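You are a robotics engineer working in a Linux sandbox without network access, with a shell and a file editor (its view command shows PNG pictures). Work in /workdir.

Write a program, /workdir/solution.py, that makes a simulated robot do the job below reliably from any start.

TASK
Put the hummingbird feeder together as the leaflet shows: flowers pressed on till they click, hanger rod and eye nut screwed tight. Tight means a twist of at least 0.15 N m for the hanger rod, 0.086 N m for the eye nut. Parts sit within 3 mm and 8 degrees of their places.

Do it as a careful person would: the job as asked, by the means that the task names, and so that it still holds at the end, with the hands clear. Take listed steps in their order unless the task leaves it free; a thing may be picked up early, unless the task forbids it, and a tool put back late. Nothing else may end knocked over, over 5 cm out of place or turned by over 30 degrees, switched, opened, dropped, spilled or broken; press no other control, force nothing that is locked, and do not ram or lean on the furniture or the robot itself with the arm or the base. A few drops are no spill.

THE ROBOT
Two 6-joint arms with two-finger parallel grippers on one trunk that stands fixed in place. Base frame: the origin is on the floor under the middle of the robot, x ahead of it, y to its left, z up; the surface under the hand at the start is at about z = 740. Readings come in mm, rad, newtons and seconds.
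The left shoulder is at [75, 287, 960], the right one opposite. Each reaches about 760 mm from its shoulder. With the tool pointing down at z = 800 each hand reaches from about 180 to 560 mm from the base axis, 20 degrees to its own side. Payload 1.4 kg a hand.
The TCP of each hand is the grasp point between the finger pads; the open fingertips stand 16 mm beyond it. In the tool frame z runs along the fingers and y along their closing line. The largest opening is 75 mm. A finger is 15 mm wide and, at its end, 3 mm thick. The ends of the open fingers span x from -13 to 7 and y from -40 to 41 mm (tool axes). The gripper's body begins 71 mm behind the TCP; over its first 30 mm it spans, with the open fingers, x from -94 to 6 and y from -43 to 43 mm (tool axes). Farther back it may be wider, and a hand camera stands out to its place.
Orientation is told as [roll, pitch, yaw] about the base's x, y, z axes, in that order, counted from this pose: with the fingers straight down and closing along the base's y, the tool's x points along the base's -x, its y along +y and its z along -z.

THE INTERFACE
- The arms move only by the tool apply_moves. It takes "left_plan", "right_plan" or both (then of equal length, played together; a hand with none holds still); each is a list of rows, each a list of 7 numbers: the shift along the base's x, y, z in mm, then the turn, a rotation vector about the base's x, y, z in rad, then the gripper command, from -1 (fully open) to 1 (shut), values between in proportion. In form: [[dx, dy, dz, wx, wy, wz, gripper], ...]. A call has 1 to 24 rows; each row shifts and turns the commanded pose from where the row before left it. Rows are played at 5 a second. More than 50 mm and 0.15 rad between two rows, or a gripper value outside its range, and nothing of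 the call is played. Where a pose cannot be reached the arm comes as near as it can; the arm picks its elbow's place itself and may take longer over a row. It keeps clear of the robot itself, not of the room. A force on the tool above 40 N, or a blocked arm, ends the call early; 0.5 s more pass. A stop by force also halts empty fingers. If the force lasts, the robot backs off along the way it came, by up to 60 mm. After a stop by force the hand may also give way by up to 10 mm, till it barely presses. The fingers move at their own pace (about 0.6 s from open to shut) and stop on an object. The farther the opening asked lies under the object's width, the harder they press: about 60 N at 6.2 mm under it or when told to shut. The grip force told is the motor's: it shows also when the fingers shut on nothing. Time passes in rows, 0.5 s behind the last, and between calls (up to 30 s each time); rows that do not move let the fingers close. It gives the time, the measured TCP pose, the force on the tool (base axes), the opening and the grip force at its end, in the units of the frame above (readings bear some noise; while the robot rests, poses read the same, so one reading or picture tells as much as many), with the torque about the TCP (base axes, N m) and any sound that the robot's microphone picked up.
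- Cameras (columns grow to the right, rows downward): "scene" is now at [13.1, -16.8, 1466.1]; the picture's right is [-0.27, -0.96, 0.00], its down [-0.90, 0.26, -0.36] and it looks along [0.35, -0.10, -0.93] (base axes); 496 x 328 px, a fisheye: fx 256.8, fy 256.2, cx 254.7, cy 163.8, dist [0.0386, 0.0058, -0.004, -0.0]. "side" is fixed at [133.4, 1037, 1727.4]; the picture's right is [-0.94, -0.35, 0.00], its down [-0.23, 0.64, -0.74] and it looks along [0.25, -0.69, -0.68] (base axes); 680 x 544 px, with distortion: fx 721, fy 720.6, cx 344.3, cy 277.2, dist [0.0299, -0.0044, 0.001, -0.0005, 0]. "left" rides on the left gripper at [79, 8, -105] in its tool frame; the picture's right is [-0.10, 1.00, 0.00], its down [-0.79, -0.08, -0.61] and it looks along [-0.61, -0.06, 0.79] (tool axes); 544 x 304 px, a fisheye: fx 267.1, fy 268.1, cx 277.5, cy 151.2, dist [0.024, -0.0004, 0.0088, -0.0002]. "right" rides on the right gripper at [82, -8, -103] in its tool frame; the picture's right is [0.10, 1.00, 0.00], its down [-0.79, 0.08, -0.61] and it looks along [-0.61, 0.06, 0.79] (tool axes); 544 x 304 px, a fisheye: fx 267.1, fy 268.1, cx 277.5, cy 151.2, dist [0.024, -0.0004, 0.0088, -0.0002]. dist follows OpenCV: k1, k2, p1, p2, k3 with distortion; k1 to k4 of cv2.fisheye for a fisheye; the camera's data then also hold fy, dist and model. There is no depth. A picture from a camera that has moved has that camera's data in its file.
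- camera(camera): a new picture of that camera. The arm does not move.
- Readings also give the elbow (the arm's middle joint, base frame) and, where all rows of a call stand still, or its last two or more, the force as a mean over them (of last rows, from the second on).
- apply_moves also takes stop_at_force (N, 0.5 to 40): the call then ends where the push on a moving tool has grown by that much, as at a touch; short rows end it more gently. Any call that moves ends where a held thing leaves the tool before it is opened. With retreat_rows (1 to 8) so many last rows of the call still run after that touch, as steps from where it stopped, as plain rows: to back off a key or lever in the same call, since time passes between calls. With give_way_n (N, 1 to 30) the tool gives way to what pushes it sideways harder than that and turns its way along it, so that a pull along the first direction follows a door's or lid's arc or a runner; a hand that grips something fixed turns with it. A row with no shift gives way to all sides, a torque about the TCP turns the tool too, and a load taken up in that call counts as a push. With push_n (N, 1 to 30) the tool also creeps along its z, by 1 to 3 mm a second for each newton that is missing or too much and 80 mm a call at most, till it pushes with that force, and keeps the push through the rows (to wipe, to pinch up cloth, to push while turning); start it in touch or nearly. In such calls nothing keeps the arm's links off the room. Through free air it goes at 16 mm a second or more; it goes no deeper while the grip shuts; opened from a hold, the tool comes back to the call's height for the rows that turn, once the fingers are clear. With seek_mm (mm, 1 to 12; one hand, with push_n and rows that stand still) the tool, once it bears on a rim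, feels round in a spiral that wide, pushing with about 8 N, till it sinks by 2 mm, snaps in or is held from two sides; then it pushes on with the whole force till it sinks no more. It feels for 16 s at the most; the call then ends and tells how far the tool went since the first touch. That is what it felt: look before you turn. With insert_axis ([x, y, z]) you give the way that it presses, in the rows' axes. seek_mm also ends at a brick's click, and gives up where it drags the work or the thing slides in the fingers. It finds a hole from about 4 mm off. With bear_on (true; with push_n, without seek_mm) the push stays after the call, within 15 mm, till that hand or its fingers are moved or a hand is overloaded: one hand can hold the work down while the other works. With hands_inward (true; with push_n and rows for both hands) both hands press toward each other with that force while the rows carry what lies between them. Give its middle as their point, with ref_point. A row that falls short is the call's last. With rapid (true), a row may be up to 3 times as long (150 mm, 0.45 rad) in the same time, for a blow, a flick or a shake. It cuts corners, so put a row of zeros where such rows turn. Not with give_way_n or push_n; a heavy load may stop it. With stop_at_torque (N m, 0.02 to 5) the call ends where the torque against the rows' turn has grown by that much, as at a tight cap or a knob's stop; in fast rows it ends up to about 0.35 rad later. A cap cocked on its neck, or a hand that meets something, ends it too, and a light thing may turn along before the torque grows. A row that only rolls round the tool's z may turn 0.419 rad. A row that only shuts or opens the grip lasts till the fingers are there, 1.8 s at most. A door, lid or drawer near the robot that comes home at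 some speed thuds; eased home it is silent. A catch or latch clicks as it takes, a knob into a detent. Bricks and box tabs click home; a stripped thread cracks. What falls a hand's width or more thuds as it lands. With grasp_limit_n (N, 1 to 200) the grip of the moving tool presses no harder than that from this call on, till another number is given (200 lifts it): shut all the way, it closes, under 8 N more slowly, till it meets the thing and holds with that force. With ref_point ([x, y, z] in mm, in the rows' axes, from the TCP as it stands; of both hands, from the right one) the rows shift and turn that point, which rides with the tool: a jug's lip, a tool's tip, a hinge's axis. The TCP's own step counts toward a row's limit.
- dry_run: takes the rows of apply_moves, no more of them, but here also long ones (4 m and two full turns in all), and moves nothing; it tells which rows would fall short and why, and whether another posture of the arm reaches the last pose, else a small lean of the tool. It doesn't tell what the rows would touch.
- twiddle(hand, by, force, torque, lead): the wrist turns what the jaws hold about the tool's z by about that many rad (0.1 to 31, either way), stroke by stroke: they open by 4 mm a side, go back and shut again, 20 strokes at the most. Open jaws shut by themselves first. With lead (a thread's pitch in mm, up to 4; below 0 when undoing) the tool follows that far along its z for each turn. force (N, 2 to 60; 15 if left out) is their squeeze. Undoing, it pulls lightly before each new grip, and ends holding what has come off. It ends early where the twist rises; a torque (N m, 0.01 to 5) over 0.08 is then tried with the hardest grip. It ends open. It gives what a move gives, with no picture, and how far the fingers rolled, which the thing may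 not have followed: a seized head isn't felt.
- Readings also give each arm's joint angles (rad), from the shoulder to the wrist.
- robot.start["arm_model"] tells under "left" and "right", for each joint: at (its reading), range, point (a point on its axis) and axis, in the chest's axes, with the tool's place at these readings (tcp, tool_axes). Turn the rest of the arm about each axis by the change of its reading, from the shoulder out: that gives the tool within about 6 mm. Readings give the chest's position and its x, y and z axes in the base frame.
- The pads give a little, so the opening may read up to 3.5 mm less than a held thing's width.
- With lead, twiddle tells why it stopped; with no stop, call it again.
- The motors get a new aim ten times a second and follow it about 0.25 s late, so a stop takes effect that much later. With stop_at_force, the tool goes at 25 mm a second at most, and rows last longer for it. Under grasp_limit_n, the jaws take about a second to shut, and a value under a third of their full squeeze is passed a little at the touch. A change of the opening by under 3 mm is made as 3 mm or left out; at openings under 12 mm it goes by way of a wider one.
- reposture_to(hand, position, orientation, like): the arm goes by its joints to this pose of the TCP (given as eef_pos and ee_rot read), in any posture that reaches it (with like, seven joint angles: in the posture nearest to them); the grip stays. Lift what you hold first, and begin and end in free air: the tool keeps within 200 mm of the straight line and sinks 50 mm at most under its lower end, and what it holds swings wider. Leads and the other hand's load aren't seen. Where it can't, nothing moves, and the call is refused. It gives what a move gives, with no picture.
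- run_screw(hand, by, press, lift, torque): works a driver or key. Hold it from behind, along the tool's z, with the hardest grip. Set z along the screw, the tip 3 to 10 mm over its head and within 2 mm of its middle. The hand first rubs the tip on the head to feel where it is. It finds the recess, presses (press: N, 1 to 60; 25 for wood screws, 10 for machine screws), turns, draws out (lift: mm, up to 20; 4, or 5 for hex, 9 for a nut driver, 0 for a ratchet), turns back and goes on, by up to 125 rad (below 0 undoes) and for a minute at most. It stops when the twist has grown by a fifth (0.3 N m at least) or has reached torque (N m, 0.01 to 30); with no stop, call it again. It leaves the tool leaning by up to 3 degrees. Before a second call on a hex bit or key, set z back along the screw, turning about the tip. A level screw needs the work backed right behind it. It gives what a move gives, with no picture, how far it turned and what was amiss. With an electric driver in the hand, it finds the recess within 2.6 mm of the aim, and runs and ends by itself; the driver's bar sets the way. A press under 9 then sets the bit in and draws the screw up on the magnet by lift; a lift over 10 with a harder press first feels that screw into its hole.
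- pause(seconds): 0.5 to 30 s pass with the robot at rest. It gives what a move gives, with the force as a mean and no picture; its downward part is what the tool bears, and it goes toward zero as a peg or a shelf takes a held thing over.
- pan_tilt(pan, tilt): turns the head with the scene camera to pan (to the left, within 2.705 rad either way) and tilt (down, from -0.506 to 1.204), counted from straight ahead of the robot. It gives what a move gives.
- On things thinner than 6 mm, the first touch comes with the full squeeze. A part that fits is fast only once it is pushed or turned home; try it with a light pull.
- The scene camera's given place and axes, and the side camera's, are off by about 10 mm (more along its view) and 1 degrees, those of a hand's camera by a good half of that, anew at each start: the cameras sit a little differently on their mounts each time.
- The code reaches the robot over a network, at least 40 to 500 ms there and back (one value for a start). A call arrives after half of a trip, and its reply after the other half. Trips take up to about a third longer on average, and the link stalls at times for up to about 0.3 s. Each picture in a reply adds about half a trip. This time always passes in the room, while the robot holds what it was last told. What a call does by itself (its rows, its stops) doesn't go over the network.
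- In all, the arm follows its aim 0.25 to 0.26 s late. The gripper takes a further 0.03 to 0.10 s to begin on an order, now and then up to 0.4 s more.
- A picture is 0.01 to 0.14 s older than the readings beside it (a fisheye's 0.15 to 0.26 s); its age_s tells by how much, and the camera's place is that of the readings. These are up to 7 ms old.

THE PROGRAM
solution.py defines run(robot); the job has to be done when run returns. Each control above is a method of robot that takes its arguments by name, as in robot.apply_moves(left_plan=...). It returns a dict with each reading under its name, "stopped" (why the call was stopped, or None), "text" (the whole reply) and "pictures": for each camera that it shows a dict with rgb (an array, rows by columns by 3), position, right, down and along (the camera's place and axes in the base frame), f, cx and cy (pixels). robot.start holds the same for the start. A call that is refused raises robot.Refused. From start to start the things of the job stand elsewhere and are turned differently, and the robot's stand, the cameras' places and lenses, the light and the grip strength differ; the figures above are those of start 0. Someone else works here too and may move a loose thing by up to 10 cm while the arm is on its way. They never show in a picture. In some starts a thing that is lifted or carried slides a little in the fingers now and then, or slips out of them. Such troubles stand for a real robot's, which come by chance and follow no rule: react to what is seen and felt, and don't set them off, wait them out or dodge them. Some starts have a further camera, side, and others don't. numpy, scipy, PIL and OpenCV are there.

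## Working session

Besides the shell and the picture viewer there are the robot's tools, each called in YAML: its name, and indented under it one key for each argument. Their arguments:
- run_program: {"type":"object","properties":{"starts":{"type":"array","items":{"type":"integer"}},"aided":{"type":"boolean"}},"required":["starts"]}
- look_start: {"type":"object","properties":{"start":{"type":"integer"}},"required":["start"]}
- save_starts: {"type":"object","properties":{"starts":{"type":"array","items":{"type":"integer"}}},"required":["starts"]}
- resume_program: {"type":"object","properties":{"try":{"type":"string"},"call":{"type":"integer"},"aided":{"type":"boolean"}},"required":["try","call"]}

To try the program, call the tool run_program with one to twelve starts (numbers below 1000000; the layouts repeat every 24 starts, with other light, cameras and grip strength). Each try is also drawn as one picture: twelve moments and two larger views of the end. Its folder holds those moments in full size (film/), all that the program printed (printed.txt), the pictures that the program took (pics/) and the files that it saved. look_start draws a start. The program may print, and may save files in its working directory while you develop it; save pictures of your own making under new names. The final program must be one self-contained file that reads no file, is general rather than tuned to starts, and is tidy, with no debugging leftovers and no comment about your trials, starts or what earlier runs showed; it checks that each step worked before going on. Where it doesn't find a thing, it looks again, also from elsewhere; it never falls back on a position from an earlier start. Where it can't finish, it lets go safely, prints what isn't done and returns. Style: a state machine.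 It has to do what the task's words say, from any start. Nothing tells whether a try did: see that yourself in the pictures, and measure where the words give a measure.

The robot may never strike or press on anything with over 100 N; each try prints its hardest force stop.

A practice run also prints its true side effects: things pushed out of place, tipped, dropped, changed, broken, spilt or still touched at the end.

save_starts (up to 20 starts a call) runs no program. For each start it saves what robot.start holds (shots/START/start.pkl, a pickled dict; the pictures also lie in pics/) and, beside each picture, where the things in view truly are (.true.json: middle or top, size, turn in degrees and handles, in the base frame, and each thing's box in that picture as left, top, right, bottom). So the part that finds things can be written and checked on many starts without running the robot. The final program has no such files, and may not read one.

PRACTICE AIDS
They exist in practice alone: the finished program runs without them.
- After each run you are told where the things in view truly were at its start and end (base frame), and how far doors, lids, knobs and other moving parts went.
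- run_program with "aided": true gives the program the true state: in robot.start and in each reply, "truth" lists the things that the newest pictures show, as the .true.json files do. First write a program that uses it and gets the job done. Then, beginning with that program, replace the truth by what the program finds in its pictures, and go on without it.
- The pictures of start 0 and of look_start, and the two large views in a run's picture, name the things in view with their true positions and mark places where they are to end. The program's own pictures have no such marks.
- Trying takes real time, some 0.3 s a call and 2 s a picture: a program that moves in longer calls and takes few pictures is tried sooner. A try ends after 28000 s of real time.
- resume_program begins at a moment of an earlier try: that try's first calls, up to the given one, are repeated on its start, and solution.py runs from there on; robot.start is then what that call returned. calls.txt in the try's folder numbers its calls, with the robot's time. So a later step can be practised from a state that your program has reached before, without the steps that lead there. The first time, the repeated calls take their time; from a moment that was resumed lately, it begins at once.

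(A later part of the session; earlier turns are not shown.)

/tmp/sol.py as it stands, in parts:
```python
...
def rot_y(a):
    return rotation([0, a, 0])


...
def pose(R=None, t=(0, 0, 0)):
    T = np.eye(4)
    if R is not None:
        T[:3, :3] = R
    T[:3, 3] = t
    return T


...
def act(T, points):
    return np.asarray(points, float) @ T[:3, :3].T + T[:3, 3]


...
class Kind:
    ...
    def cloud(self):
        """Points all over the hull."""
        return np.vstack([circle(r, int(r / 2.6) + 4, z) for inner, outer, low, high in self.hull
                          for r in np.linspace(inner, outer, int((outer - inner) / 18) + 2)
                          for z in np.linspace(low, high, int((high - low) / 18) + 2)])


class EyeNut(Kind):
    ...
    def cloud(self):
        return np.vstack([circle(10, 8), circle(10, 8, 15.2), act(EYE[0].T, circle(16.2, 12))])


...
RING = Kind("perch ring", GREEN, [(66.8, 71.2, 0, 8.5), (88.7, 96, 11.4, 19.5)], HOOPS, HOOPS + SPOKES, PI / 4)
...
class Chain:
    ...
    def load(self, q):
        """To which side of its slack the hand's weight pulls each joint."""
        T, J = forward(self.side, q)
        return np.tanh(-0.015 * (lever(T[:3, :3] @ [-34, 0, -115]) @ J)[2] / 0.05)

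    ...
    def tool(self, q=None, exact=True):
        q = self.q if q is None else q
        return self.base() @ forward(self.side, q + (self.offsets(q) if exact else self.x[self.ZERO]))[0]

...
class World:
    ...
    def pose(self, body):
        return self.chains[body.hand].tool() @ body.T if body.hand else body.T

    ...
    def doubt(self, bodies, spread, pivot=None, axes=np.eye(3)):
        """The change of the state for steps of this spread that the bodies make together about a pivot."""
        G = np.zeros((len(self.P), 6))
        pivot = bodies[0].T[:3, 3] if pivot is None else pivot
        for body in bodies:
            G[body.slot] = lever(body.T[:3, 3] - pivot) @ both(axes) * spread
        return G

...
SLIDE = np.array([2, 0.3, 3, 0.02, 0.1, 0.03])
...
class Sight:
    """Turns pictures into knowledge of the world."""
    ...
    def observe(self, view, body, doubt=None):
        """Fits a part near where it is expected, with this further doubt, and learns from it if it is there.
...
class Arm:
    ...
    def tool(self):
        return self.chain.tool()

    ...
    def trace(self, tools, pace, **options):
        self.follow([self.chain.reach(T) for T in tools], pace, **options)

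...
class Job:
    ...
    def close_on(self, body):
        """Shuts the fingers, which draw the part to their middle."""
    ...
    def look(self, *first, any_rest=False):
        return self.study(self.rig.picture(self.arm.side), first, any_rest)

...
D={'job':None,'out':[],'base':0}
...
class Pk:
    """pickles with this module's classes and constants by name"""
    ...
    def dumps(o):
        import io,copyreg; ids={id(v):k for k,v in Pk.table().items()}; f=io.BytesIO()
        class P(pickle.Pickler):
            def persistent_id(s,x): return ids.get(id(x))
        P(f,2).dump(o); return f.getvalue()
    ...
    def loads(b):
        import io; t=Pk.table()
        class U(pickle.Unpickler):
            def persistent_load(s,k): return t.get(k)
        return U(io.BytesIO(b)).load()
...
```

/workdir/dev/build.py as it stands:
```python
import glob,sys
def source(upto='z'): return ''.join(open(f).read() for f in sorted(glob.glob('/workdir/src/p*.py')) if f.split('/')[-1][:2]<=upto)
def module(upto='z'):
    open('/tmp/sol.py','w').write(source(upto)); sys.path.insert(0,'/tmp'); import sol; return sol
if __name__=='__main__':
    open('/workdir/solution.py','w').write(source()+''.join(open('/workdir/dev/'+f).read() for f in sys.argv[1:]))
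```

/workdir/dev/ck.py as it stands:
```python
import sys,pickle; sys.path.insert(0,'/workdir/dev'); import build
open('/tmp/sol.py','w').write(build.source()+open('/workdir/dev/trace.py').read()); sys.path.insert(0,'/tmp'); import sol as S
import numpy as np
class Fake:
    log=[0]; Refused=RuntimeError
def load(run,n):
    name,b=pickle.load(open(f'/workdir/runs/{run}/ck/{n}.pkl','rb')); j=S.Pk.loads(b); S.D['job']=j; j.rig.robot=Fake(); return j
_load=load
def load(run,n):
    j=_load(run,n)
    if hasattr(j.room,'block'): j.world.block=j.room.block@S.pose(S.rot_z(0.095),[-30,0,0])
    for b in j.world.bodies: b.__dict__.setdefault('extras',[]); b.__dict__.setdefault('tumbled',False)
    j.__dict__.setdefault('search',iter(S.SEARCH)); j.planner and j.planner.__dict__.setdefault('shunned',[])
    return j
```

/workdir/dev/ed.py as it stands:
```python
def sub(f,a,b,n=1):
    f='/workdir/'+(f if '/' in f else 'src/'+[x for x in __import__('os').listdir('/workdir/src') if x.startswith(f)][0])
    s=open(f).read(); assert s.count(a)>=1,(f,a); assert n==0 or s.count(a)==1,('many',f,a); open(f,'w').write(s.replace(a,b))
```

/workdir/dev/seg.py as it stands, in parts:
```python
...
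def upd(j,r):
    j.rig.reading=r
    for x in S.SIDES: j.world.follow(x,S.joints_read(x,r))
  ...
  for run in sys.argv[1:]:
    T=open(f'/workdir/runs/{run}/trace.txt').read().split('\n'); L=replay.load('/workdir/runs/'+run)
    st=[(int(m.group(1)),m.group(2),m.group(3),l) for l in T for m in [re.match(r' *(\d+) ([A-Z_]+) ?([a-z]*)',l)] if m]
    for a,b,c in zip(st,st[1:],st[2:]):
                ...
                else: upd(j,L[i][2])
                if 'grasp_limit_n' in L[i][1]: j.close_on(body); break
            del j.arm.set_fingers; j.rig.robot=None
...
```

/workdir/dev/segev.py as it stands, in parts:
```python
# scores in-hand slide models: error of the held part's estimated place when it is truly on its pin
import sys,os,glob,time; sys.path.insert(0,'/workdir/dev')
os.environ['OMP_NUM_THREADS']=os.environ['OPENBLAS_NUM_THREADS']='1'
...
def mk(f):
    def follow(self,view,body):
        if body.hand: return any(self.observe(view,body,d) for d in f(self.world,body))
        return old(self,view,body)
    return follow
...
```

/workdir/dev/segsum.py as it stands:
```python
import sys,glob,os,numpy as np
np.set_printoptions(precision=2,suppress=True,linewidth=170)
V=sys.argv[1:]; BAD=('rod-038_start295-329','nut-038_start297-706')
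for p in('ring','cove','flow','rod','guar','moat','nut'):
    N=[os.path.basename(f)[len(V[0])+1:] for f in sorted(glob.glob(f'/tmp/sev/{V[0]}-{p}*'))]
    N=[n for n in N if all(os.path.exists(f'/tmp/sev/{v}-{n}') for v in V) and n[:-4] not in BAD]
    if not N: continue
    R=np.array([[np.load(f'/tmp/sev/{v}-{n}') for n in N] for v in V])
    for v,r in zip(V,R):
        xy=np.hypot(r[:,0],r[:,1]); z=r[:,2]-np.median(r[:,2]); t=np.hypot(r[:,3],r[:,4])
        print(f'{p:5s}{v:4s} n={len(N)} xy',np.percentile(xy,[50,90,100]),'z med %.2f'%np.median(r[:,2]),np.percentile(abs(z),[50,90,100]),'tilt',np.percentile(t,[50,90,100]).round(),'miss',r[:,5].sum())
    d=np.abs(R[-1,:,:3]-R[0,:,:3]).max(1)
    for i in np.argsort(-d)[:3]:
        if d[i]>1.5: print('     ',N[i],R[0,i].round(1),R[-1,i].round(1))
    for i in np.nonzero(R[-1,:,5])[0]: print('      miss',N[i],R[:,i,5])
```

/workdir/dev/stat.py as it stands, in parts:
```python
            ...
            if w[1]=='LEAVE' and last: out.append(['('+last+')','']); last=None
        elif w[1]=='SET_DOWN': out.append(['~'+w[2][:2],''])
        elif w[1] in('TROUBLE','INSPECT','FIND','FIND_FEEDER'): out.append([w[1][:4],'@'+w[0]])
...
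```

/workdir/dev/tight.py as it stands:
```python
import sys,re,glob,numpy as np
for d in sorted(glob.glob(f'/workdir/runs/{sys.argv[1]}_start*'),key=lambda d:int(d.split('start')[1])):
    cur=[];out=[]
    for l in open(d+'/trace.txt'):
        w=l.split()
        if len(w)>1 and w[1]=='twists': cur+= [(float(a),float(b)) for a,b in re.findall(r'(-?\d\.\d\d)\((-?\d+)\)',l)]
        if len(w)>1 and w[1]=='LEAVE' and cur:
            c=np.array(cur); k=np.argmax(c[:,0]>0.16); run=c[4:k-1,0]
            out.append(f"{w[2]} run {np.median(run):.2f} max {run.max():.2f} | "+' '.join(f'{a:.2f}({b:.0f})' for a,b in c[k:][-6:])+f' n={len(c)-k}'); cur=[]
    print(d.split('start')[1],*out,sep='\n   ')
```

```bash
cd /workdir; for s in nut-037_start4-674 nut-034_start283-616 nut-038_start298-610; do for v in v0 v1 v3; do python dev/segev.py $v $s | sed 's/ 0 *look [a-z]* [0-9.]*s//; s/guar:[^ ]* //; s/moat:[^ ]* //; s/rod:[^ ]* //; s/  */ /g'; done; done
```

```text
688 nut:0.47/56/1.2 +1 inhand [-1.5 -0. 39.3] [-152.4 -10.1 -988.3] 
691 nut:0.79/58/3.5 +4 inhand [-0.8 -0.3 51.8] [-143.3 -2.9 -989.7] rel -3.08 10.22 h 106.17 tilt 6 -25
694 nut:0.70/58/1.6 +3 inhand [-1.8 -0.5 53.3] [-111.7 6.4 -993.7] rel 1.90 -0.33 h 110.29 tilt -47 -25
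/tmp/seg/nut-037_start4-674.pkl [ 1.2 0.1 -0.4 34.8 3.3 0. ]
688 nut:0.47/58/1.3 +1 inhand [-0.8 -0.2 50.3] [ 23.8 -1.2 -999.7] 
691 nut:0.81/57/0.9 +4 inhand [-1.4 -0.3 51.6] [ 27.1 -4.8 -999.6] rel -2.73 10.73 h 106.51 tilt -102 -157
694 nut:0.83/54/0.7 +3 inhand [-1.7 -0.4 52. ] [ 27.2 -1. -999.6] rel 1.65 -0.46 h 111.61 tilt -130 -136
/tmp/seg/nut-037_start4-674.pkl [ 1.1 0.2 0.9 -102.7 -17.7 0. ]
688 nut:0.45/57/1.4X +0 inhand [ 0.6 -0.1 36.5] [ -0.9 1.3 -1000. ] 
691 nut:0.81/60/3.5 +4 inhand [ 1.3 -0.3 46.6] [ 6.8 0.1 -1000. ] rel -4.87 7.93 h 111.00 tilt -92 -138
694 nut:0.82/57/1.6 +3 inhand [ 0.6 -0.4 47.7] [ 12. 2.9 -999.9] rel -0.25 -2.78 h 115.46 tilt -124 -122
/tmp/seg/nut-037_start4-674.pkl [ -1.6 -0.2 5. -87.9 -12.4 1. ]
629 nut:0.92/60/0.9 +1 inhand [-0.1 -0.1 36.8] [ 14.6 2.1 -999.9] 
633 nut:0.89/52/0.9 +3 inhand [ 1.9 -0.1 38.6] [ -25.9 -1.9 -999.7] rel -0.44 -2.02 h 115.77 tilt -31 26
636 nut:0.92/52/0.3 +3 inhand [ 2. -0.1 38.5] [ -25.9 0.2 -999.7] rel 0.63 -1.21 h 110.31 tilt 2 1
/tmp/seg/nut-034_start283-616.pkl [-1.3 -0.3 -1.6 7.6 3. 0. ]
629 nut:0.94/59/1.1 +1 inhand [ 0. -0.1 36.7] [ 10.4 2.1 -999.9] 
633 nut:0.89/54/2.5 +3 inhand [ 1. -0.2 39.8] [ -15. 3.8 -999.9] rel -1.19 -1.65 h 114.49 tilt -23 17
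636 nut:0.90/55/1.5 +3 inhand [ 1.4 -0.1 39.3] [ -23.7 3.8 -999.7] rel 0.12 -1.00 h 109.46 tilt 3 -3
/tmp/seg/nut-034_start283-616.pkl [-1.5 0.2 -2.5 5.2 -0.6 0. ]
629 nut:0.92/59/1.2 +1 inhand [ 0. -0.2 36.6] [ 10.2 2.1 -999.9] 
633 nut:0.88/54/3.2 +3 inhand [ 0.3 -0.1 40.9] [ 0.3 3.6 -1000. ] rel -1.90 -1.43 h 113.38 tilt -8 12
636 nut:0.88/56/1.2 +3 inhand [ 0.5 -0.1 40.8] [ -5.6 2.5 -1000. ] rel -0.85 -0.70 h 108.03 tilt 21 -8
/tmp/seg/nut-034_start283-616.pkl [ -2. 1.1 -3.9 14.3 -16.4 0. ]
620 nut:0.90/48/1.3 +1 inhand [-2.9 -0.2 36.8] [ 19.5 8.2 -999.8] 
623 nut:0.79/43/0.5 +4 inhand [-2.4 -0.3 36.3] [ 4.5 11.1 -999.9] rel -0.84 0.60 h 122.12 tilt 3 21
626 nut:0.87/43/1.0 +3 inhand [-1.8 -0.2 35.2] [ 2.9 5. -1000. ] rel 0.14 -0.81 h 113.98 tilt 0 4
/tmp/seg/nut-038_start298-610.pkl [ -0.7 1.2 -1.7 5.2 -10.2 0. ]
620 nut:0.88/51/1.4 +1 inhand [-1. 0. 33.6] [ 19.2 2.2 -999.8] 
623 nut:0.77/42/0.8 +4 inhand [-0.8 -0. 33.6] [ 9.8 6.7 -999.9] rel -1.52 -0.77 h 124.90 tilt 6 14
626 nut:0.91/44/0.9 +3 inhand [-0.7 -0. 33.3] [ 9.2 0.6 -1000. ] rel -0.35 -1.76 h 115.87 tilt 2 -3
/tmp/seg/nut-038_start298-610.pkl [ -1.7 0.8 0.2 1.3 -16.8 0. ]
620 nut:0.88/50/1.7 +1 inhand [-0.8 0.1 33.5] [ 17.2 3.5 -999.8] 
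623 nut:0.82/40/0.9 +4 inhand [-0.7 -0. 33.4] [ 10.9 5.9 -999.9] rel -1.58 -0.85 h 125.09 tilt 6 13
626 nut:0.89/44/0.9 +3 inhand [-0.6 0. 33.2] [ 10.6 0.3 -999.9] rel -0.38 -1.83 h 116.02 tilt 2 -5
/tmp/seg/nut-038_start298-610.pkl [ -1.8 0.8 0.3 0.2 -17.7 0. ]
```

```bash
cd /workdir; cat > dev/segvar.py <<'E'
def tab(rows):
    def f(w,b):
        up=w.chains[b.hand].tool()[2]
        for r in rows: yield w.doubt([b],r,np.zeros(3),S.rot_y(np.arctan2(up[0],up[2])))
    return f
V['v4']=tab([[.6,.2,3,.01,.03,.02],[.6,.3,9,.02,.04,.03],[3,.9,6,.06,.3,.09]])
V['v5']=tab([[.6,.2,1.5,.01,.03,.02],[.6,.3,9,.02,.04,.03],[3,.9,6,.06,.3,.09]])
V['v6']=tab([[1,.2,2.5,.01,.02,.02],[1,.3,9,.02,.04,.03],[3,.9,6,.06,.3,.09]])
V['v7']=tab([[.5,.2,2.5,.01,.02,.02],[.5,.3,9,.02,.03,.03],[3,.9,6,.06,.3,.09]])
E
( for v in v4 v6; do python dev/segev.py $v nut rod flow-033 flow-038 moat; done & sleep 2; for v in v5 v7; do python dev/segev.py $v nut rod flow-033 flow-038 moat; done; wait ); python dev/segsum.py v4 v5 v6 v7 v0 v1 | grep -v '^     '
```

```text
flow v4   n=110 xy [1.76 2.85 6.57] z med -3.17 [0.46 1.22 2.17] tilt [ 7. 26. 83.] miss 0.0
flow v5   n=110 xy [1.77 2.85 7.55] z med -3.19 [0.5  1.28 2.18] tilt [ 7. 24. 66.] miss 0.0
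flow v6   n=110 xy [1.78 2.85 6.56] z med -3.18 [0.51 1.27 2.17] tilt [ 8. 32. 76.] miss 0.0
flow v7   n=110 xy [1.77 2.85 6.56] z med -3.20 [0.51 1.22 2.19] tilt [ 8. 33. 81.] miss 0.0
flow v0   n=110 xy [1.73 2.87 6.43] z med -3.24 [0.49 1.37 2.47] tilt [ 6. 12. 66.] miss 0.0
flow v1   n=110 xy [1.76 2.86 6.57] z med -3.19 [0.49 1.25 2.17] tilt [ 7. 31. 82.] miss 0.0
rod  v4   n=53 xy [1.47 2.62 3.37] z med -2.63 [0.55 1.32 2.12] tilt [10. 16. 44.] miss 0.0
rod  v5   n=53 xy [1.38 2.75 3.95] z med -2.43 [0.43 0.95 1.44] tilt [10. 17. 58.] miss 0.0
rod  v6   n=53 xy [1.39 3.   3.94] z med -2.35 [0.44 1.15 2.27] tilt [10. 16. 60.] miss 0.0
rod  v7   n=53 xy [1.47 2.83 3.33] z med -2.44 [0.41 1.03 1.64] tilt [11. 17. 60.] miss 0.0
rod  v0   n=53 xy [1.56 2.7  3.83] z med -2.36 [0.57 2.22 3.34] tilt [ 9. 15. 53.] miss 0.0
rod  v1   n=53 xy [1.47 2.69 3.34] z med -2.71 [0.5  1.11 1.73] tilt [10. 19. 46.] miss 0.0
moat v4   n=52 xy [ 0.89  1.2  12.58] z med -0.87 [0.19 0.72 1.07] tilt [ 4.  9. 54.] miss 0.0
moat v5   n=52 xy [ 0.89  1.2  12.57] z med -0.88 [0.18 0.71 1.08] tilt [ 4.  9. 54.] miss 0.0
moat v6   n=52 xy [ 0.91  1.19 12.58] z med -0.89 [0.18 0.69 1.08] tilt [ 4.  9. 54.] miss 0.0
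moat v7   n=52 xy [ 0.89  1.19 12.57] z med -0.87 [0.18 0.72 1.07] tilt [ 4.  9. 54.] miss 0.0
moat v0   n=52 xy [ 0.91  1.16 12.59] z med -0.90 [0.2  0.69 1.07] tilt [ 4.  7. 10.] miss 1.0
moat v1   n=52 xy [ 0.89  1.21 12.57] z med -0.87 [0.18 0.77 1.07] tilt [ 4.  9. 54.] miss 0.0
nut  v4   n=51 xy [1.33 1.75 2.28] z med -1.47 [0.38 1.24 1.73] tilt [  9.  16. 107.] miss 0.0
nut  v5   n=51 xy [1.3  1.7  2.28] z med -1.43 [0.4  0.95 1.78] tilt [ 10.  16. 106.] miss 0.0
nut  v6   n=51 xy [1.26 1.78 2.31] z med -1.45 [0.35 1.09 1.82] tilt [ 10.  16. 105.] miss 0.0
nut  v7   n=51 xy [1.28 1.8  2.3 ] z med -1.48 [0.34 0.99 2.06] tilt [ 10.  17. 105.] miss 0.0
nut  v0   n=51 xy [1.24 1.71 2.52] z med -1.37 [0.36 0.97 1.85] tilt [ 9. 11. 50.] miss 0.0
nut  v1   n=51 xy [1.28 1.81 2.27] z med -1.48 [0.35 1.14 2.41] tilt [ 10.  16. 104.] miss 0.0
```

```bash
cd /workdir; cat > dev/seg2.py <<'E'
# pick -> set-down stretches under several in-hand models
import sys; sys.path.insert(0,'/workdir/dev')
from segev import *
import re
np.set_printoptions(precision=1,suppress=True,linewidth=170)
for run in sys.argv[2:]:
    T=open(f'/workdir/runs/{run}/trace.txt').read().split('\n'); L=replay.load('/workdir/runs/'+run)
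    st=[(int(m.group(1)),m.group(2),m.group(3),l) for l in T for m in [re.match(r' *(\d+) ([A-Z_]+) ?([a-z]*)',l)] if m]
    for a,b,c in zip(st,st[1:],st[2:]):
        if a[1]!='PICK' or b[1]!='SET_DOWN' or c[1]=='TROUBLE': continue
        try:
            j=load(run,a[0]); j2=load(run,b[0]); body=j.body=j.world.bodies[j2.world.bodies.index(j2.body)]; j.arm=j.arms[j2.arm.side]; j.arm.set_fingers=lambda *x:0
            j.grasp=j2.grasp; j.rest=j2.rest; S.D['job']=j
            for i in range(a[0]+1,b[0]):
                if L[i][0]=='camera': look(j,L[i][2],(body,))
                else: upd(j,L[i][2])
                if 'grasp_limit_n' in L[i][1]: j.close_on(body); break
            del j.arm.set_fingers; j.rig.robot=None; blob=S.Pk.dumps(j)
            n1=max(int(l.split()[0]) for l in T if ' glide ' in l and b[0]<int(l.split()[0])<=c[0]); out=[]
            for v in sys.argv[1].split(','):
                S.Sight.follow=old if v=='src' else mk(V[v]); j=S.Pk.loads(blob); S.D['job']=j; j.rig.robot=Fake(); sc=[]
                for k in range(i+1,n1+1):
                    if L[k][0]=='camera': look(j,L[k][2],(j.body,)); sc.append([f.score for bb,f in S.FITS if bb is j.body][-1])
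                    else: upd(j,L[k][2])
                W=j.world.pose(j.body); out.append(np.r_[S.act(W,j.body.kind.cloud())[:,2].min()-740,W[:2,3],100*np.arccos(W[2,2]),np.array(sc[:2])*100])
            out=np.array(out); out[:,1:3]-=out[0,1:3]
            print('D' if abs(out[1:,:4]-out[0,:4]).max()>2.5 else '=',run,a[0],a[2],*out,flush=True)
        except Exception as e: print('E',run,a[0],repr(e)[:80])
E
python dev/seg2.py v0,v5 $(cd runs; ls -d 033_* 037_* 032_*) > /tmp/s1.txt & sleep 2; python dev/seg2.py v0,v5 $(cd runs; ls -d 034_* 038_* 036_*) > /tmp/s2.txt; wait; cat /tmp/s[12].txt | cut -c1 | sort | uniq -c; grep -h '^[DE]' /tmp/s[12].txt | sed 's/  */ /g'
```

```text
    309 =
     36 D
     51 E
D 032_start11 337 rod [ 0.5 0. 0. 1.1 80.3 87.2] [ 0.6 -0.8 0.3 5.8 78.2 84. ]
D 032_start22 815 nut [ 3.8 0. 0. 2.7 65.7 75.3] [ 1.1 0.1 0.3 3.8 70.7 68.2]
D 032_start82 283 rod [ 0.3 0. 0. 1.1 69.4 65.7] [-0.3 -3.7 0.2 2.3 64.4 60.7]
D 032_start88 731 nut [ 5.2 0. 0. 1.7 68.8 70.8] [ 0.6 2.6 -3.2 12.1 70.4 69.9]
D 033_start246 316 rod [-0.2 0. 0. 1.9 80.2 79.9] [-0.5 0.3 0.1 7.7 75. 77.7]
D 033_start247 311 rod [-1.9 0. 0. 0.1 78.4 81.8] [-1.9 -0.1 -0. 3.5 77.6 78.4]
D 033_start255 340 rod [-1.4 0. 0. 1.9 63.9 80.8] [-1.5 0. -0. 4.9 64.2 80.7]
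D 033_start257 590 nut [ 7.1 0. 0. 3. 69.9 72.6] [ 3.3 0.2 0.4 1.8 68.4 67.4]
D 033_start263 304 rod [-0.9 0. 0. 0.7 78.1 83.2] [-0.8 -0.9 -0.1 5.6 73.8 78. ]
D 033_start263 538 nut [ 6.1 0. 0. 2.3 75.3 71.9] [ 1.9 -0.4 0.4 3. 71.7 67.1]
E 037_start0 31 FileNotFoundError(2, 'No such file or directory')
E 037_start0 107 FileNotFoundError(2, 'No such file or directory')
E 037_start0 134 FileNotFoundError(2, 'No such file or directory')
E 037_start0 210 FileNotFoundError(2, 'No such file or directory')
D 037_start0 795 nut [ 6.3 0. 0. 1.3 82.4 76.7] [ 0.9 -0.1 -0.5 2.1 80.6 67.3]
E 037_start10 33 FileNotFoundError(2, 'No such file or directory')
E 037_start10 68 FileNotFoundError(2, 'No such file or directory')
E 037_start10 97 FileNotFoundError(2, 'No such file or directory')
E 037_start10 126 FileNotFoundError(2, 'No such file or directory')
D 037_start10 646 moat [ 4.9 0. 0. 2.8 81.6 54.4] [-9.2 -2.9 -6.3 28. 85.7 56.9]
D 037_start10 725 nut [ 2.2 0. 0. 0.6 69.8 67. ] [ 1.9 0.3 0.1 3.8 69.2 64.3]
E 037_start12 31 FileNotFoundError(2, 'No such file or directory')
E 037_start12 152 FileNotFoundError(2, 'No such file or directory')
E 037_start12 182 FileNotFoundError(2, 'No such file or directory')
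E 037_start12 213 FileNotFoundError(2, 'No such file or directory')
D 037_start12 777 nut [ 7.1 0. 0. 3.3 85. 82.4] [ 1.9 0.1 0.8 2.3 86. 79.9]
E 037_start19 35 FileNotFoundError(2, 'No such file or directory')
E 037_start19 59 FileNotFoundError(2, 'No such file or directory')
E 037_start19 88 FileNotFoundError(2, 'No such file or directory')
E 037_start19 172 FileNotFoundError(2, 'No such file or directory')
E 037_start21 33 FileNotFoundError(2, 'No such file or directory')
E 037_start21 62 FileNotFoundError(2, 'No such file or directory')
E 037_start21 85 FileNotFoundError(2, 'No such file or directory')
D 037_start21 695 nut [ 3. 0. 0. 0.7 83. 62.9] [ 0.2 0.5 -3.9 9.9 81.9 68.4]
E 037_start4 59 FileNotFoundError(2, 'No such file or directory')
D 037_start4 412 rod [-0.6 0. 0. 1.8 80.2 85.4] [-3.3 1.9 6.9 10.4 80.3 86.5]
D 037_start4 646 nut [ 5.7 0. 0. 1.3 81.3 77.7] [ 1.3 -0.4 -0.4 2. 80.1 75.5]
D 034_start265 583 nut [ -0.2 0. 0. 179.2 64.3 71.6] [ -4.4 0. 0.2 193. 76.9 97. ]
D 034_start274 303 rod [ 0.5 0. 0. 2.1 80.3 73.8] [ 0.1 0.3 -0.2 10.7 74.9 69. ]
D 034_start275 607 nut [ -2.3 0. 0. 174.8 81.1 80.2] [ -1. -1.9 2.1 178.7 66.7 71.6]
D 034_start282 690 nut [ 8.8 0. 0. 2.9 75.4 75.5] [ 2.6 -0.4 0.8 2.7 66.1 63.5]
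D 034_start283 308 rod [-1.4 0. 0. 0.4 74.6 73.9] [-1.5 -0.1 -0. 5.1 72.8 68.8]
D 034_start283 590 nut [ 0.1 0. 0. 6.1 64.4 63.9] [ 2.4 -0.1 -0. 1.2 68.1 69.6]
D 034_start284 598 nut [ 2.8 0. 0. 1.3 61.8 59.1] [ 2.7 0. 2.3 4.3 76.9 63.3]
D 034_start285 320 flow [-0.4 0. 0. 4.3 81.4 84.8] [-0.8 1.3 0.2 0.6 82.8 80. ]
E 036_start0 31 FileNotFoundError(2, 'No such file or directory')
E 036_start0 112 FileNotFoundError(2, 'No such file or directory')
E 036_start0 138 FileNotFoundError(2, 'No such file or directory')
E 036_start0 172 FileNotFoundError(2, 'No such file or directory')
E 036_start10 33 FileNotFoundError(2, 'No such file or directory')
E 036_start10 61 FileNotFoundError(2, 'No such file or directory')
E 036_start10 93 FileNotFoundError(2, 'No such file or directory')
E 036_start10 121 FileNotFoundError(2, 'No such file or directory')
E 036_start12 31 FileNotFoundError(2, 'No such file or directory')
E 036_start12 58 FileNotFoundError(2, 'No such file or directory')
E 036_start12 88 FileNotFoundError(2, 'No such file or directory')
E 036_start12 116 FileNotFoundError(2, 'No such file or directory')
E 036_start16 31 FileNotFoundError(2, 'No such file or directory')
E 036_start16 55 FileNotFoundError(2, 'No such file or directory')
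E 036_start16 82 FileNotFoundError(2, 'No such file or directory')
D 036_start16 669 moat [ -0.7 0. 0. 157.1 71.4 52.1] [ -3.8 1.4 -4.3 165.2 75.8 64.2]
D 036_start16 832 nut [ 7.9 0. 0. 2.9 77.8 84.1] [ 1.3 -0.3 1. 2.9 72. 78.6]
E 036_start18 33 FileNotFoundError(2, 'No such file or directory')
E 036_start18 55 FileNotFoundError(2, 'No such file or directory')
E 036_start18 81 FileNotFoundError(2, 'No such file or directory')
E 036_start18 108 FileNotFoundError(2, 'No such file or directory')
D 036_start18 775 moat [ 0.9 0. 0. 156.9 81.3 85.8] [ -1.7 0.2 0.8 171.6 66.3 89.3]
E 036_start19 35 FileNotFoundError(2, 'No such file or directory')
E 036_start19 62 FileNotFoundError(2, 'No such file or directory')
E 036_start19 90 FileNotFoundError(2, 'No such file or directory')
E 036_start19 119 FileNotFoundError(2, 'No such file or directory')
E 036_start21 33 FileNotFoundError(2, 'No such file or directory')
E 036_start21 59 FileNotFoundError(2, 'No such file or directory')
E 036_start21 83 FileNotFoundError(2, 'No such file or directory')
E 036_start21 137 FileNotFoundError(2, 'No such file or directory')
E 036_start4 31 FileNotFoundError(2, 'No such file or directory')
E 036_start4 62 FileNotFoundError(2, 'No such file or directory')
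E 036_start4 88 FileNotFoundError(2, 'No such file or directory')
E 036_start4 117 FileNotFoundError(2, 'No such file or directory')
D 038_start294 315 rod [-1. 0. 0. 1.2 75.8 81.6] [-1.6 1.1 0.1 6.2 74. 82.8]
D 038_start295 303 rod [-1.6 0. 0. 0.4 82.1 86.4] [-1.6 -0.2 -0. 3.4 80.8 85. ]
D 038_start297 682 nut [ 6.2 0. 0. 1.9 80.6 77.2] [ 3.1 0.1 0.3 0.3 77.7 76.2]
D 038_start298 313 rod [-0.9 0. 0. 1. 75. 70.3] [-1.4 1.7 0.1 13. 59.8 68. ]
D 038_start307 263 rod [-0.9 0. 0. 0.5 72.8 75.1] [-1.2 0.7 0.2 4.9 72.9 72.9]
D 038_start309 307 flow [-1.2 0. 0. 0.9 86.8 83.4] [-1. -1.9 -0.3 3.9 85.6 87.3]
D 038_start311 315 rod [-0.9 0. 0. 0.6 79.9 81.1] [-1.4 0.9 0.1 4.2 78.9 80.4]
D 038_start311 545 nut [ 5.6 0. 0. 1.8 78.6 73.5] [ 2.1 0.3 -0.3 1.9 76.7 71.1]
```

```bash
cd /workdir; python - <<'E'
import sys; sys.path.insert(0,'dev')
from ed import sub
sub('p5','''SLIDE = np.array([2, 0.3, 3, 0.02, 0.1, 0.03])
''','''# How a part may shift in the fingers, with z along its weight: a little, far downward, or any way.
SLIDES = np.array([[0.6, 0.2, 1.5, 0.01, 0.03, 0.02], [0.6, 0.3, 9, 0.02, 0.04, 0.03], [3, 0.9, 6, 0.06, 0.3, 0.09]])
SWING = np.array([0, 0, 0, 0, 0.07, 0])
''')
sub('p5','''            return any(self.observe(view, body, world.doubt([body], spread * SLIDE, np.zeros(3))) for spread in (1, 3))
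''','''            up = world.chains[body.hand].tool()[2]
            axes, spreads = rot_y(math.atan2(up[0], up[2])), SLIDES + SWING * (body.kind.span > 45)
            return any(self.observe(view, body, world.doubt([body], spread, np.zeros(3), axes)) for spread in spreads)
''')
from ck import S
print([(k.name,round(k.span)) for k in set(S.KIT)])
E
grep -n "SWING\b" src/*.py; python dev/seg2.py v0,src $(cd runs; ls -d 033_* 037_* 032_*) > /tmp/s1.txt & sleep 2; python dev/seg2.py v0,src $(cd runs; ls -d 034_* 038_* 036_*) > /tmp/s2.txt; wait; grep -h '^[D]' /tmp/s[12].txt | sed 's/  */ /g' | grep -v ' nut '; python dev/segev.py src rod nut & sleep 2; python dev/segev.py src ring cove guar; wait; python dev/segsum.py v0 src;  python dev/segev.py src rod-038_start295
```

```text
[('perch ring', 96), ('dish', 82), ('hanger rod', 54), ('cover', 67), ('ant moat', 26), ('rain guard', 72), ('flower', 16), ('eye nut', 29)]
src/p5_sight.py:14:SWING = np.array([0, 0, 0, 0, 0.07, 0])
src/p5_sight.py:161:            axes, spreads = rot_y(math.atan2(up[0], up[2])), SLIDES + SWING * (body.kind.span > 45)
D 032_start158 345 rod [-0.7 0. 0. 0.4 69.7 84.1] [-3.8 3.1 0.3 7.1 69.9 75.5]
D 032_start82 283 rod [ 0.3 0. 0. 1.1 69.4 65.7] [-0.4 0.6 0.8 9.7 65.7 74.7]
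D 033_start247 311 rod [-1.9 0. 0. 0.1 78.4 81.8] [-2. 0.1 -0. 3.3 78. 78.4]
D 033_start263 304 rod [-0.9 0. 0. 0.7 78.1 83.2] [-1. -0.3 0. 3.8 76.3 80.6]
D 037_start10 646 moat [ 4.9 0. 0. 2.8 81.6 54.4] [-9.2 -2.9 -6.3 28. 85.7 56.9]
D 034_start274 303 rod [ 0.5 0. 0. 2.1 80.3 73.8] [-0.5 2.2 0.4 17.7 75.3 76. ]
D 034_start282 387 rod [-0.2 0. 0. 0.8 67.7 79.2] [-2.1 2.4 0.2 6.2 65.3 73.3]
D 034_start283 308 rod [-1.4 0. 0. 0.4 74.6 73.9] [-1.7 0.7 0.1 7. 73. 69.4]
D 034_start285 320 flow [-0.4 0. 0. 4.3 81.4 84.8] [-0.8 1.3 0.2 0.6 82.8 80. ]
D 036_start16 669 moat [ -0.7 0. 0. 157.1 71.4 52.1] [ -3.8 1.4 -4.3 165.2 75.8 64.2]
D 036_start18 775 moat [ 0.9 0. 0. 156.9 81.3 85.8] [ -1.7 0.2 0.8 171.6 66.3 89.3]
D 038_start294 315 rod [-1. 0. 0. 1.2 75.8 81.6] [-1.7 1.3 0.2 6.4 75.5 83.4]
D 038_start295 303 rod [-1.6 0. 0. 0.4 82.1 86.4] [-1.7 -0. 0. 3.1 81.3 84.9]
D 038_start298 313 rod [-0.9 0. 0. 1. 75. 70.3] [-1.8 2.5 0.4 16.9 59. 66.8]
D 038_start307 263 rod [-0.9 0. 0. 0.5 72.8 75.1] [-1.3 0.8 0.2 5.3 73.4 73.4]
D 038_start309 307 flow [-1.2 0. 0. 0.9 86.8 83.4] [-1. -1.9 -0.3 3.9 85.6 87.3]
D 038_start311 315 rod [-0.9 0. 0. 0.6 79.9 81.1] [-1.4 0.9 0.1 4.4 78.5 81. ]
ring v0   n=58 xy [3.03 4.37 6.25] z med -0.47 [0.33 1.45 2.36] tilt [ 5. 10. 13.] miss 0.0
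ring src  n=58 xy [3.02 4.37 6.24] z med -0.48 [0.33 1.45 2.35] tilt [ 5. 10. 13.] miss 0.0
cove v0   n=58 xy [1.99 3.42 5.72] z med -0.52 [0.25 0.68 1.11] tilt [ 5.  9. 18.] miss 0.0
cove src  n=58 xy [1.99 3.42 5.72] z med -0.52 [0.24 0.71 1.11] tilt [ 5.  9. 18.] miss 0.0
rod  v0   n=53 xy [1.56 2.7  3.83] z med -2.36 [0.57 2.22 3.34] tilt [ 9. 15. 53.] miss 0.0
rod  src  n=53 xy [1.39 2.64 3.95] z med -2.56 [0.38 0.95 1.88] tilt [10. 19. 56.] miss 0.0
      rod-038_start311-342.npy [ 1.7  0.8 -5.6 -3.5 -6.7  0. ] [  0.3   0.6  -2.6 -17.9  -6.8   0. ]
      rod-033_start240-348.npy [ 0.2  1.1 -5.7 11.4 -6.7  0. ] [-0.7  0.9 -3.   8.9 -5.2  0. ]
      rod-034_start280-340.npy [ 0.5  0.5 -4.1  0.2 -4.1  0. ] [ -0.4   0.3  -1.7 -14.1  -4.3   0. ]
guar v0   n=53 xy [0.64 1.03 1.42] z med -0.94 [0.23 0.55 0.72] tilt [ 5.  8. 11.] miss 0.0
guar src  n=53 xy [0.64 1.06 1.42] z med -0.94 [0.25 0.55 0.72] tilt [ 5.  8. 11.] miss 0.0
nut  v0   n=51 xy [1.24 1.71 2.52] z med -1.37 [0.36 0.97 1.85] tilt [ 9. 11. 50.] miss 0.0
nut  src  n=51 xy [1.3  1.7  2.28] z med -1.43 [0.4  0.95 1.78] tilt [ 10.  16. 106.] miss 0.0
      nut-034_start285-638.npy [-0.1  1.4 -0.8 -0.2 -2.6  0. ] [-0.3  1.5 -2.3 -8.7 23.1  0. ]
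344    0   look left 0.0s rod:0.81/169/0.2 +3  inhand [-1.2 -0.1 49.8] [    7.3     2.5 -1000. ] 
347    0   look left 0.1s rod:0.76/146/0.4 cove:0.93/67/1.6 +3  inhand [-1.5 -0.1 50. ] [  10.3    2.5 -999.9] rel 2.28 5.47 h 85.07 tilt -3 -11
350    0   look left 0.1s rod:0.72/168/0.6 cove:0.95/69/0.6 +3  inhand [-1.5 -0.1 50.2] [  11.2    3.  -999.9] rel -0.52 1.22 h 77.06 tilt 5 -7
/tmp/seg/rod-038_start295-329.pkl [  1.1   1.6   3.8  -3.3 -12.1   0. ]
```

```bash
cd /workdir; for x in "038_start298 313" "034_start274 303" "032_start82 283"; do set -- $x; awk -v a=$2 '$1>=a && $1<=a+27' runs/$1/trace.txt | grep -v 'settled\|glide' | sed 's/  */ /g' | cut -c1-150; echo; done
```

```text
 313 look left 0.0s rod:0.85/121/4.7 +2 
 313 PICK rod t=508 left rest 0 hold [ 0. 0. 50.7] lean 0.98 cant 0.00 cost 3.1 
 315 look left 0.0s rod:0.74/212/2.3 +1 
 318 look left 0.0s rod:0.73/241/1.7 +1 
 320 look left 0.0s rod:0.66/230/1.9 +1 
 321 fingers 0.0 19.0 31.3 
 324 look left 0.0s rod:0.75/250/2.9 +1 inhand [41.2 -0.2 30.4] [-865.7 1.2 -500.5] 
 324 SET_DOWN rod t=528 
 324 berth [490 380] [ 8.5 1.5 -5. ]
 327 look left 0.1s rod:0.70/233/1.2 +4 inhand [40.5 -0.4 31.2] [-863.1 -0.4 -505. ] 
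 332 fingers 33.7 34.2 0.0 
 334 look left 0.1s rod:0.64/218/2.8 +3 
 334 PICK rod t=548 left rest None hold [ 0. 0. 50.7] lean 0.00 cant 0.00 cost 0.0 
 338 look left 0.0s rod:0.74/135/2.3 +4 

 303 look left 0.4s rod:0.86/123/4.3 +2 
 303 PICK rod t=560 left rest 0 hold [ 0. 0. 50.7] lean 0.98 cant 0.00 cost 3.1 
 305 look left 0.0s rod:0.86/198/1.3 +1 
 308 look left 0.0s rod:0.69/258/2.6 +1 
 310 look left 0.0s rod:0.71/272/1.6 +1 
 316 fingers 0.0 19.2 32.3 
 318 look left 0.0s rod:0.80/218/2.6 +1 inhand [40.5 0.5 29.1] [-887.1 -12.9 -461.3] 
 318 SET_DOWN rod t=585 
 318 berth [490 380] [ 8.8 1.4 -4.6]
 321 look left 0.1s rod:0.74/248/0.9 +4 inhand [39.4 0.1 30.4] [-876.2 -9.1 -481.8] 
 325 fingers 33.7 34.2 0.0 
 327 look left 0.0s rod:0.70/229/2.6 +3 
 327 PICK rod t=605 left rest None hold [ 0. 0. 50.7] lean 0.00 cant 0.00 cost 0.0 

 283 look left 0.0s rod:0.82/121/4.8 +2 
 283 PICK rod t=480 left rest 0 hold [ 0. 0. 50.7] lean 1.00 cant 0.00 cost 3.1 
 285 look left 0.0s rod:0.82/205/1.2 +1 
 288 look left 0.0s rod:0.53/257/0.9 +1 
 290 look left 0.0s rod:0.53/252/2.3 +1 
 297 fingers 0.0 19.0 32.1 
 299 look left 0.0s rod:0.69/218/1.3 +1 inhand [43.2 -0.3 27.9] [-848.4 5.5 -529.4] 
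 299 SET_DOWN rod t=505 
 299 berth [490 380] [ 8.3 1.5 -5.3]
 302 look left 0.0s rod:0.65/265/1.7 +4 inhand [39.9 -1.1 31.7] [-836.9 22.9 -546.9] 
 306 fingers 33.7 34.1 0.1 
 308 look left 0.1s rod:0.64/229/1.0 +3 
 308 PICK rod t=524 left rest None hold [ 0. 0. 50.7] lean 0.00 cant 0.00 cost 0.0 
```

```bash
cd /workdir; python - <<'E'
import sys; sys.path.insert(0,'dev')
from ed import sub
sub('p5','(body.kind.span > 45)','(body.kind is RING)')
E
python dev/segev.py src rod cove & sleep 2; python dev/segev.py src guar; wait; python dev/segsum.py v0 src | grep src; python dev/tight.py 038; sed -n 1,215p src/p7_arm.py
```

```text
ring src  n=58 xy [3.02 4.37 6.24] z med -0.48 [0.33 1.45 2.35] tilt [ 5. 10. 13.] miss 0.0
cove src  n=58 xy [1.99 3.41 5.72] z med -0.52 [0.25 0.71 1.12] tilt [ 5.  9. 18.] miss 0.0
rod  src  n=53 xy [1.38 2.75 3.95] z med -2.43 [0.43 0.95 1.44] tilt [10. 17. 58.] miss 0.0
guar src  n=53 xy [0.63 1.05 1.42] z med -0.94 [0.23 0.55 0.72] tilt [ 5.  8. 11.] miss 0.0
nut  src  n=51 xy [1.3  1.7  2.28] z med -1.43 [0.4  0.95 1.78] tilt [ 10.  16. 106.] miss 0.0
267
   rod run 0.06 max 0.10 | 0.27(21) 0.23(22) 0.14(22) 0.27(21) 0.30(23) 0.35(23) n=8
   nut run 0.04 max 0.08 | 0.23(9) 0.24(10) n=2
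294
   rod run 0.07 max 0.11 | 0.25(19) 0.27(20) 0.22(21) 0.11(21) 0.34(22) 0.33(20) n=7
   nut run 0.06 max 0.10 | 0.24(9) 0.25(11) n=2
295
297
   rod run 0.07 max 0.09 | 0.19(7) 0.28(16) 0.32(17) n=3
   nut run 0.05 max 0.12 | 0.23(8) 0.17(10) 0.22(14) n=3
298
   rod run 0.07 max 0.11 | 0.26(9) 0.29(18) 0.35(17) n=3
   nut run 0.06 max 0.11 | 0.24(7) 0.20(10) 0.19(10) 0.18(13) 0.18(14) 0.31(15) n=6
299
   rod run 0.06 max 0.11 | 0.19(8) 0.22(20) 0.12(20) 0.22(20) 0.29(21) 0.34(21) n=6
   nut run 0.06 max 0.09 | 0.19(12) 0.17(12) 0.18(14) 0.22(16) 0.25(13) n=5
304
   rod run 0.06 max 0.12 | 0.27(20) 0.19(21) 0.04(20) 0.20(20) 0.32(21) 0.33(22) n=8
   nut run 0.05 max 0.09 | 0.20(8) 0.24(12) 0.25(12) n=3
307
   rod run 0.07 max 0.12 | 0.25(8) 0.27(17) 0.34(18) 0.37(19) n=4
   nut run 0.05 max 0.11 | 0.19(7) 0.22(11) 0.23(10) n=3
309
   rod run 0.06 max 0.10 | 0.23(10) 0.31(18) 0.35(19) n=3
   nut run 0.05 max 0.10 | 0.25(10) 0.21(9) n=2
311
   rod run 0.06 max 0.10 | 0.21(9) 0.29(18) 0.34(17) n=3
   nut run 0.05 max 0.09 | 0.22(9) 0.26(10) n=2


# ---------------------------------------------------------------- moving the arms

TRAIL = np.array([5, 22, 17, 11, 11, 11]) * 1e-3      # how far friction lets each joint trail its command
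SCATTER = np.array([1.5, 3, 4, 3, 1.8, 2]) * 1e-3
STIFFNESS = np.array([80, 80, 80, 10, 10, 10]) * 1e3  # N mm / rad
SUBSETS = [np.flatnonzero(bits) for bits in itertools.product((0, 1), repeat=6)][1:]
FULL_OPENING = 75.0
STALE_ROWS = 180


def effort(side, q, force):
    """The joint commands, beyond q, with which the TCP pushes with this force."""
    return 0 if force is None else forward(side, q)[1][:3].T @ force / STIFFNESS


class Arm:
    """Commands one soft arm so that its joints, rather than its commands, end where they are wanted."""

    def __init__(self, rig, side):
        self.rig, self.side, self.chain = rig, side, rig.world.chains[side]
        self.trail = np.array([-TRAIL, TRAIL])
        self.way = np.zeros(6)
        self.span = FULL_OPENING
        self.sync(self.q, exact=False)

    @property
    def q(self):
        return self.chain.q

    @property
    def opening(self):
        return self.rig.reading[self.side + "_gripper_width"]

    def tool(self):
        return self.chain.tool()

    def sync(self, aim, exact):
        self.aim, self.command = aim.copy(), forward(self.side, aim)[0]
        self.rows = 0 if exact else STALE_ROWS

    def refresh(self):
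        """The robot's own command creeps off the one that is kept here, so it is set anew from time to time."""
        if self.rows >= STALE_ROWS:
            self.reposture(np.clip(self.aim, Q_LOW + 0.01, Q_HIGH - 0.01))

    def reposture(self, q):
        """Goes to these joint angles by the robot's own means, after which the command is known exactly."""
        T = forward(self.side, q)[0]
        R = T[:3, :3] @ DOWN
        angles = [math.atan2(R[2, 1], R[2, 2]), -math.asin(R[2, 0]), azimuth(R[:, 0])]
        reply = self.rig.call("reposture_to", hand=self.side, position=T[:3, 3].tolist(), orientation=angles,
                              like=np.insert(q, 2, 0).tolist())
        self.sync(self.q if reply["stopped"] else q, exact=not reply["stopped"])

    def strides(self, a, b):
        """The fewest rows, as a fraction, in which the tool gets from one set of joint angles to another."""
        step = forward(self.side, (a + b) / 2)[1] @ (b - a)
        return max(norm(step[:3]) / 46, norm(step[3:]) / 0.14, abs(b - a).max() / 0.16)

    def play(self, aims, **options):
        """Plays joint commands as rows. The robot rounds rows, so they are rounded here and the rest is carried on."""
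        rows = []
        for aim in np.clip(aims, Q_LOW + 0.005, Q_HIGH - 0.005):
            for part in np.linspace(self.aim, aim, int(self.strides(self.aim, aim)) + 2)[1:]:
                step = difference(forward(self.side, part)[0], self.command)
                step = np.r_[step[:3].round(1), step[3:].round(3)]
                self.command, self.aim = nudged(self.command, step), part
                rows.append([*step.tolist(), round(1 - 2 * self.span / FULL_OPENING, 3)])
        self.rows += len(rows)
        for first in range(0, len(rows), 24):
            reply = self.rig.call("apply_moves", **{self.side + "_plan": rows[first:first + 24]}, **options)
            if reply["stopped"] or "out of reach" in reply["text"]:
                self.sync(self.q, exact=False)
                self.refresh()
                raise Trouble(reply["stopped"] or f"the {self.side} arm has fallen short")

    def set_fingers(self, span, squeeze=None):
        self.span = float(np.clip(span, 0, FULL_OPENING))
        self.play([self.aim] * 4, **({"grasp_limit_n": squeeze} if squeeze else {}))

    def allowance(self, way):
        return self.trail.mean(0) + way * (self.trail[1] - self.trail[0]) / 2

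    def learn(self, before, way):
        """Learns the friction from the joints that have just moved in free air."""
        for j in np.flatnonzero((abs(way) > 0.99) & ((self.q - before) * way > 0.002)):
            end = int(way[j] > 0)
            miss = self.aim[j] - self.q[j] - self.trail[end, j]
            miss = np.clip(miss, -0.012, 0.012) * (abs(miss) < 0.03)
            self.trail[end, j] += 0.6 * miss
            self.trail[1 - end, j] += 0.3 * miss
        half = np.clip((self.trail[1] - self.trail[0]) / 2, 0.6 * TRAIL, 1.6 * TRAIL)
        self.trail = np.clip(self.trail.mean(0), -0.03, 0.03) + np.outer([-1, 1], half)

    def follow(self, goals, pace=0.7, force=None, free=True):
        """Goes through these joint angles, easing in and out, and pushes with the given force on top."""
        points = np.array([self.q, *goals])
        marks = np.cumsum([0] + [self.strides(a, b) + 1e-6 for a, b in zip(points, points[1:])])
        calls = int(marks[-1] / pace / 18) + 1
        speeds = np.minimum(1, (np.arange(int(marks[-1] / calls / pace) + 4) + 1) / 3)
        speeds *= np.minimum(1, np.arange(len(speeds), 0, -1) ** 1.3 / 6)
        for call in range(calls):
            before = last = self.q
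            aims = []
            for mark in (call + np.cumsum(speeds) / speeds.sum()) * marks[-1] / calls:
                goal = np.array([np.interp(mark, marks, column) for column in points.T])
                self.way = np.clip(self.way + (goal - last) / 0.002, -1, 1)
                aims.append(goal + self.allowance(self.way) + effort(self.side, goal, force))
                last = goal
            self.play(aims + aims[-1:])
            if free and force is None:
                self.learn(before, self.way)

    def push(self, q, force):
        """Changes the push at these joint angles smoothly to this force."""
        end = q + effort(self.side, q, force)
        self.play([*np.linspace(self.aim, end, 5)[1:], end])

    def trace(self, tools, pace, **options):
        self.follow([self.chain.reach(T) for T in tools], pace, **options)

    def glide(self, T, pace=0.25, **options):
        """Moves the tool along a straight line."""
        start = self.tool()
        step = difference(T, start)
        count = int(max(norm(step[:3]) / 12, norm(step[3:]) / 0.08)) + 1
        self.trace([nudged(start, step * (k + 1) / count) for k in range(count)], pace, **options)

    def swivel(self, T, axis, start, end, **options):
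        """Takes the tool through the poses that T has when turned about an upright axis from one angle to another."""
        angles = np.linspace(start, end, int(abs(end - start) / 0.1) + 2)[1:]
        self.trace([pose(rot_z(angle), axis) @ shifted(T, -axis) for angle in angles], 0.85, **options)

    def twist(self):
        """The torque against a clockwise turn, the wrist's own friction included."""
        return self.rig.reading[self.side + "_moment"][2]

    def trim(self, error, point, tolerance):
        """Takes out a small error in the pose of a point on the tool, with as few joints as will do it."""
        J = np.linalg.solve(tolerance, lever(point - self.tool()[:3, 3]) @ forward(self.side, self.q)[1])
        error, best = np.linalg.solve(tolerance, error), None
        for joints in SUBSETS:
            A = J[:, joints]
            turn = np.linalg.solve(A.T @ A + 20 * np.eye(len(joints)), A.T @ error)
            cost = norm(error - A @ turn) ** 2 + norm(A * SCATTER[joints]) ** 2
            if best is None or cost < best[0]:
                best = cost, joints, turn
        _, joints, turn = best
        change = np.zeros(6)
        change[joints] = turn
        if abs(change).max() > 0.03:
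            self.follow([self.q + change], pace=0.08)
        else:
            self.jog(change)

    def jog(self, change):
        """Turns joints by a hair, with a kick to break them loose."""
        before, self.way = self.q, np.sign(change)
        aim = before + change + self.allowance(self.way)
        self.play([aim + self.way * np.clip(0.006 - abs(change) / 2, 0, 1), aim, aim])
        self.learn(before, self.way)
        stuck = (self.q - before) * self.way < 0.0008
        self.trail += 0.0015 * np.array([np.minimum(self.way, 0), np.maximum(self.way, 0)]) * stuck

    def settle(self, goal, point, tolerance, tries=6):
        """Trims the tool's pose till a point on it, given in the tool's frame, is as near its goal as asked."""
        for allowed in [1] * tries + [2] * 4:
            at = self.tool() @ pose(t=point)
            error = difference(goal @ pose(t=point), at)
            if abs(np.linalg.solve(tolerance, error)).max() < allowed:
                break
            self.trim(error, at[:3, 3], tolerance)

    def dip_way(self, point):
        """How a point on the tool moves, for each mm that it sinks, when only the shoulder turns."""
        T, J = forward(self.side, self.q + self.chain.offsets(self.q))
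        way = lever(T[:3, :3] @ point)[:3] @ J[:, 1]
        return way / -way[2], -1 / way[2]

    def dip(self, point, depth):
        """Lowers the hand by about this depth, or till it bears on something.

        Only the shoulder turns, so that friction keeps the other joints just where they are.
        """
        self.way, turn = np.array([0, 1.0, 0, 0, 0, 0]), self.dip_way(point)[1]
        aim, goal = self.q + self.allowance(self.way), self.q[1] + depth * turn
        for further in (depth, 3, 3, 3):
            start, aim = aim, aim + self.way * further * turn
            self.play([*np.linspace(start, aim, int(further / 1.5) + 2), aim])
            if goal - self.q[1] < 3.8 * turn or self.rig.reading[self.side + "_force"][2] > 2.5:
                break


class Rig:
    """The robot, with all that it has learnt from its readings and pictures."""

    def __init__(self, robot):
        self.robot, self.reading = robot, robot.start
        self.clicked = False
        self.world = World(robot.start)
        self.sight = Sight(self.world)
        self.arms = {side: Arm(self, side) for side in SIDES}

    def call(self, control, **arguments):
        self.reading = getattr(self.robot, control)(**arguments)
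        self.clicked |= bool(re.search("heard:.*(snap|click)", self.reading["text"]))
        for side in SIDES:
            self.world.follow(side, joints_read(side, self.reading))
        return self.reading

    def picture(self, name, masked=True):
        picture = self.robot.camera(camera=name)["pictures"][name]
        return self.sight.view(name, picture, self.arms[name].opening if masked and name in SIDES else None)
```

```bash
cd /workdir; cp -r src bak/src_039; python dev/build.py trace.py; df -h /workdir | tail -1
```

```text
/dev/vda        252G   15G   67G  18% /
```

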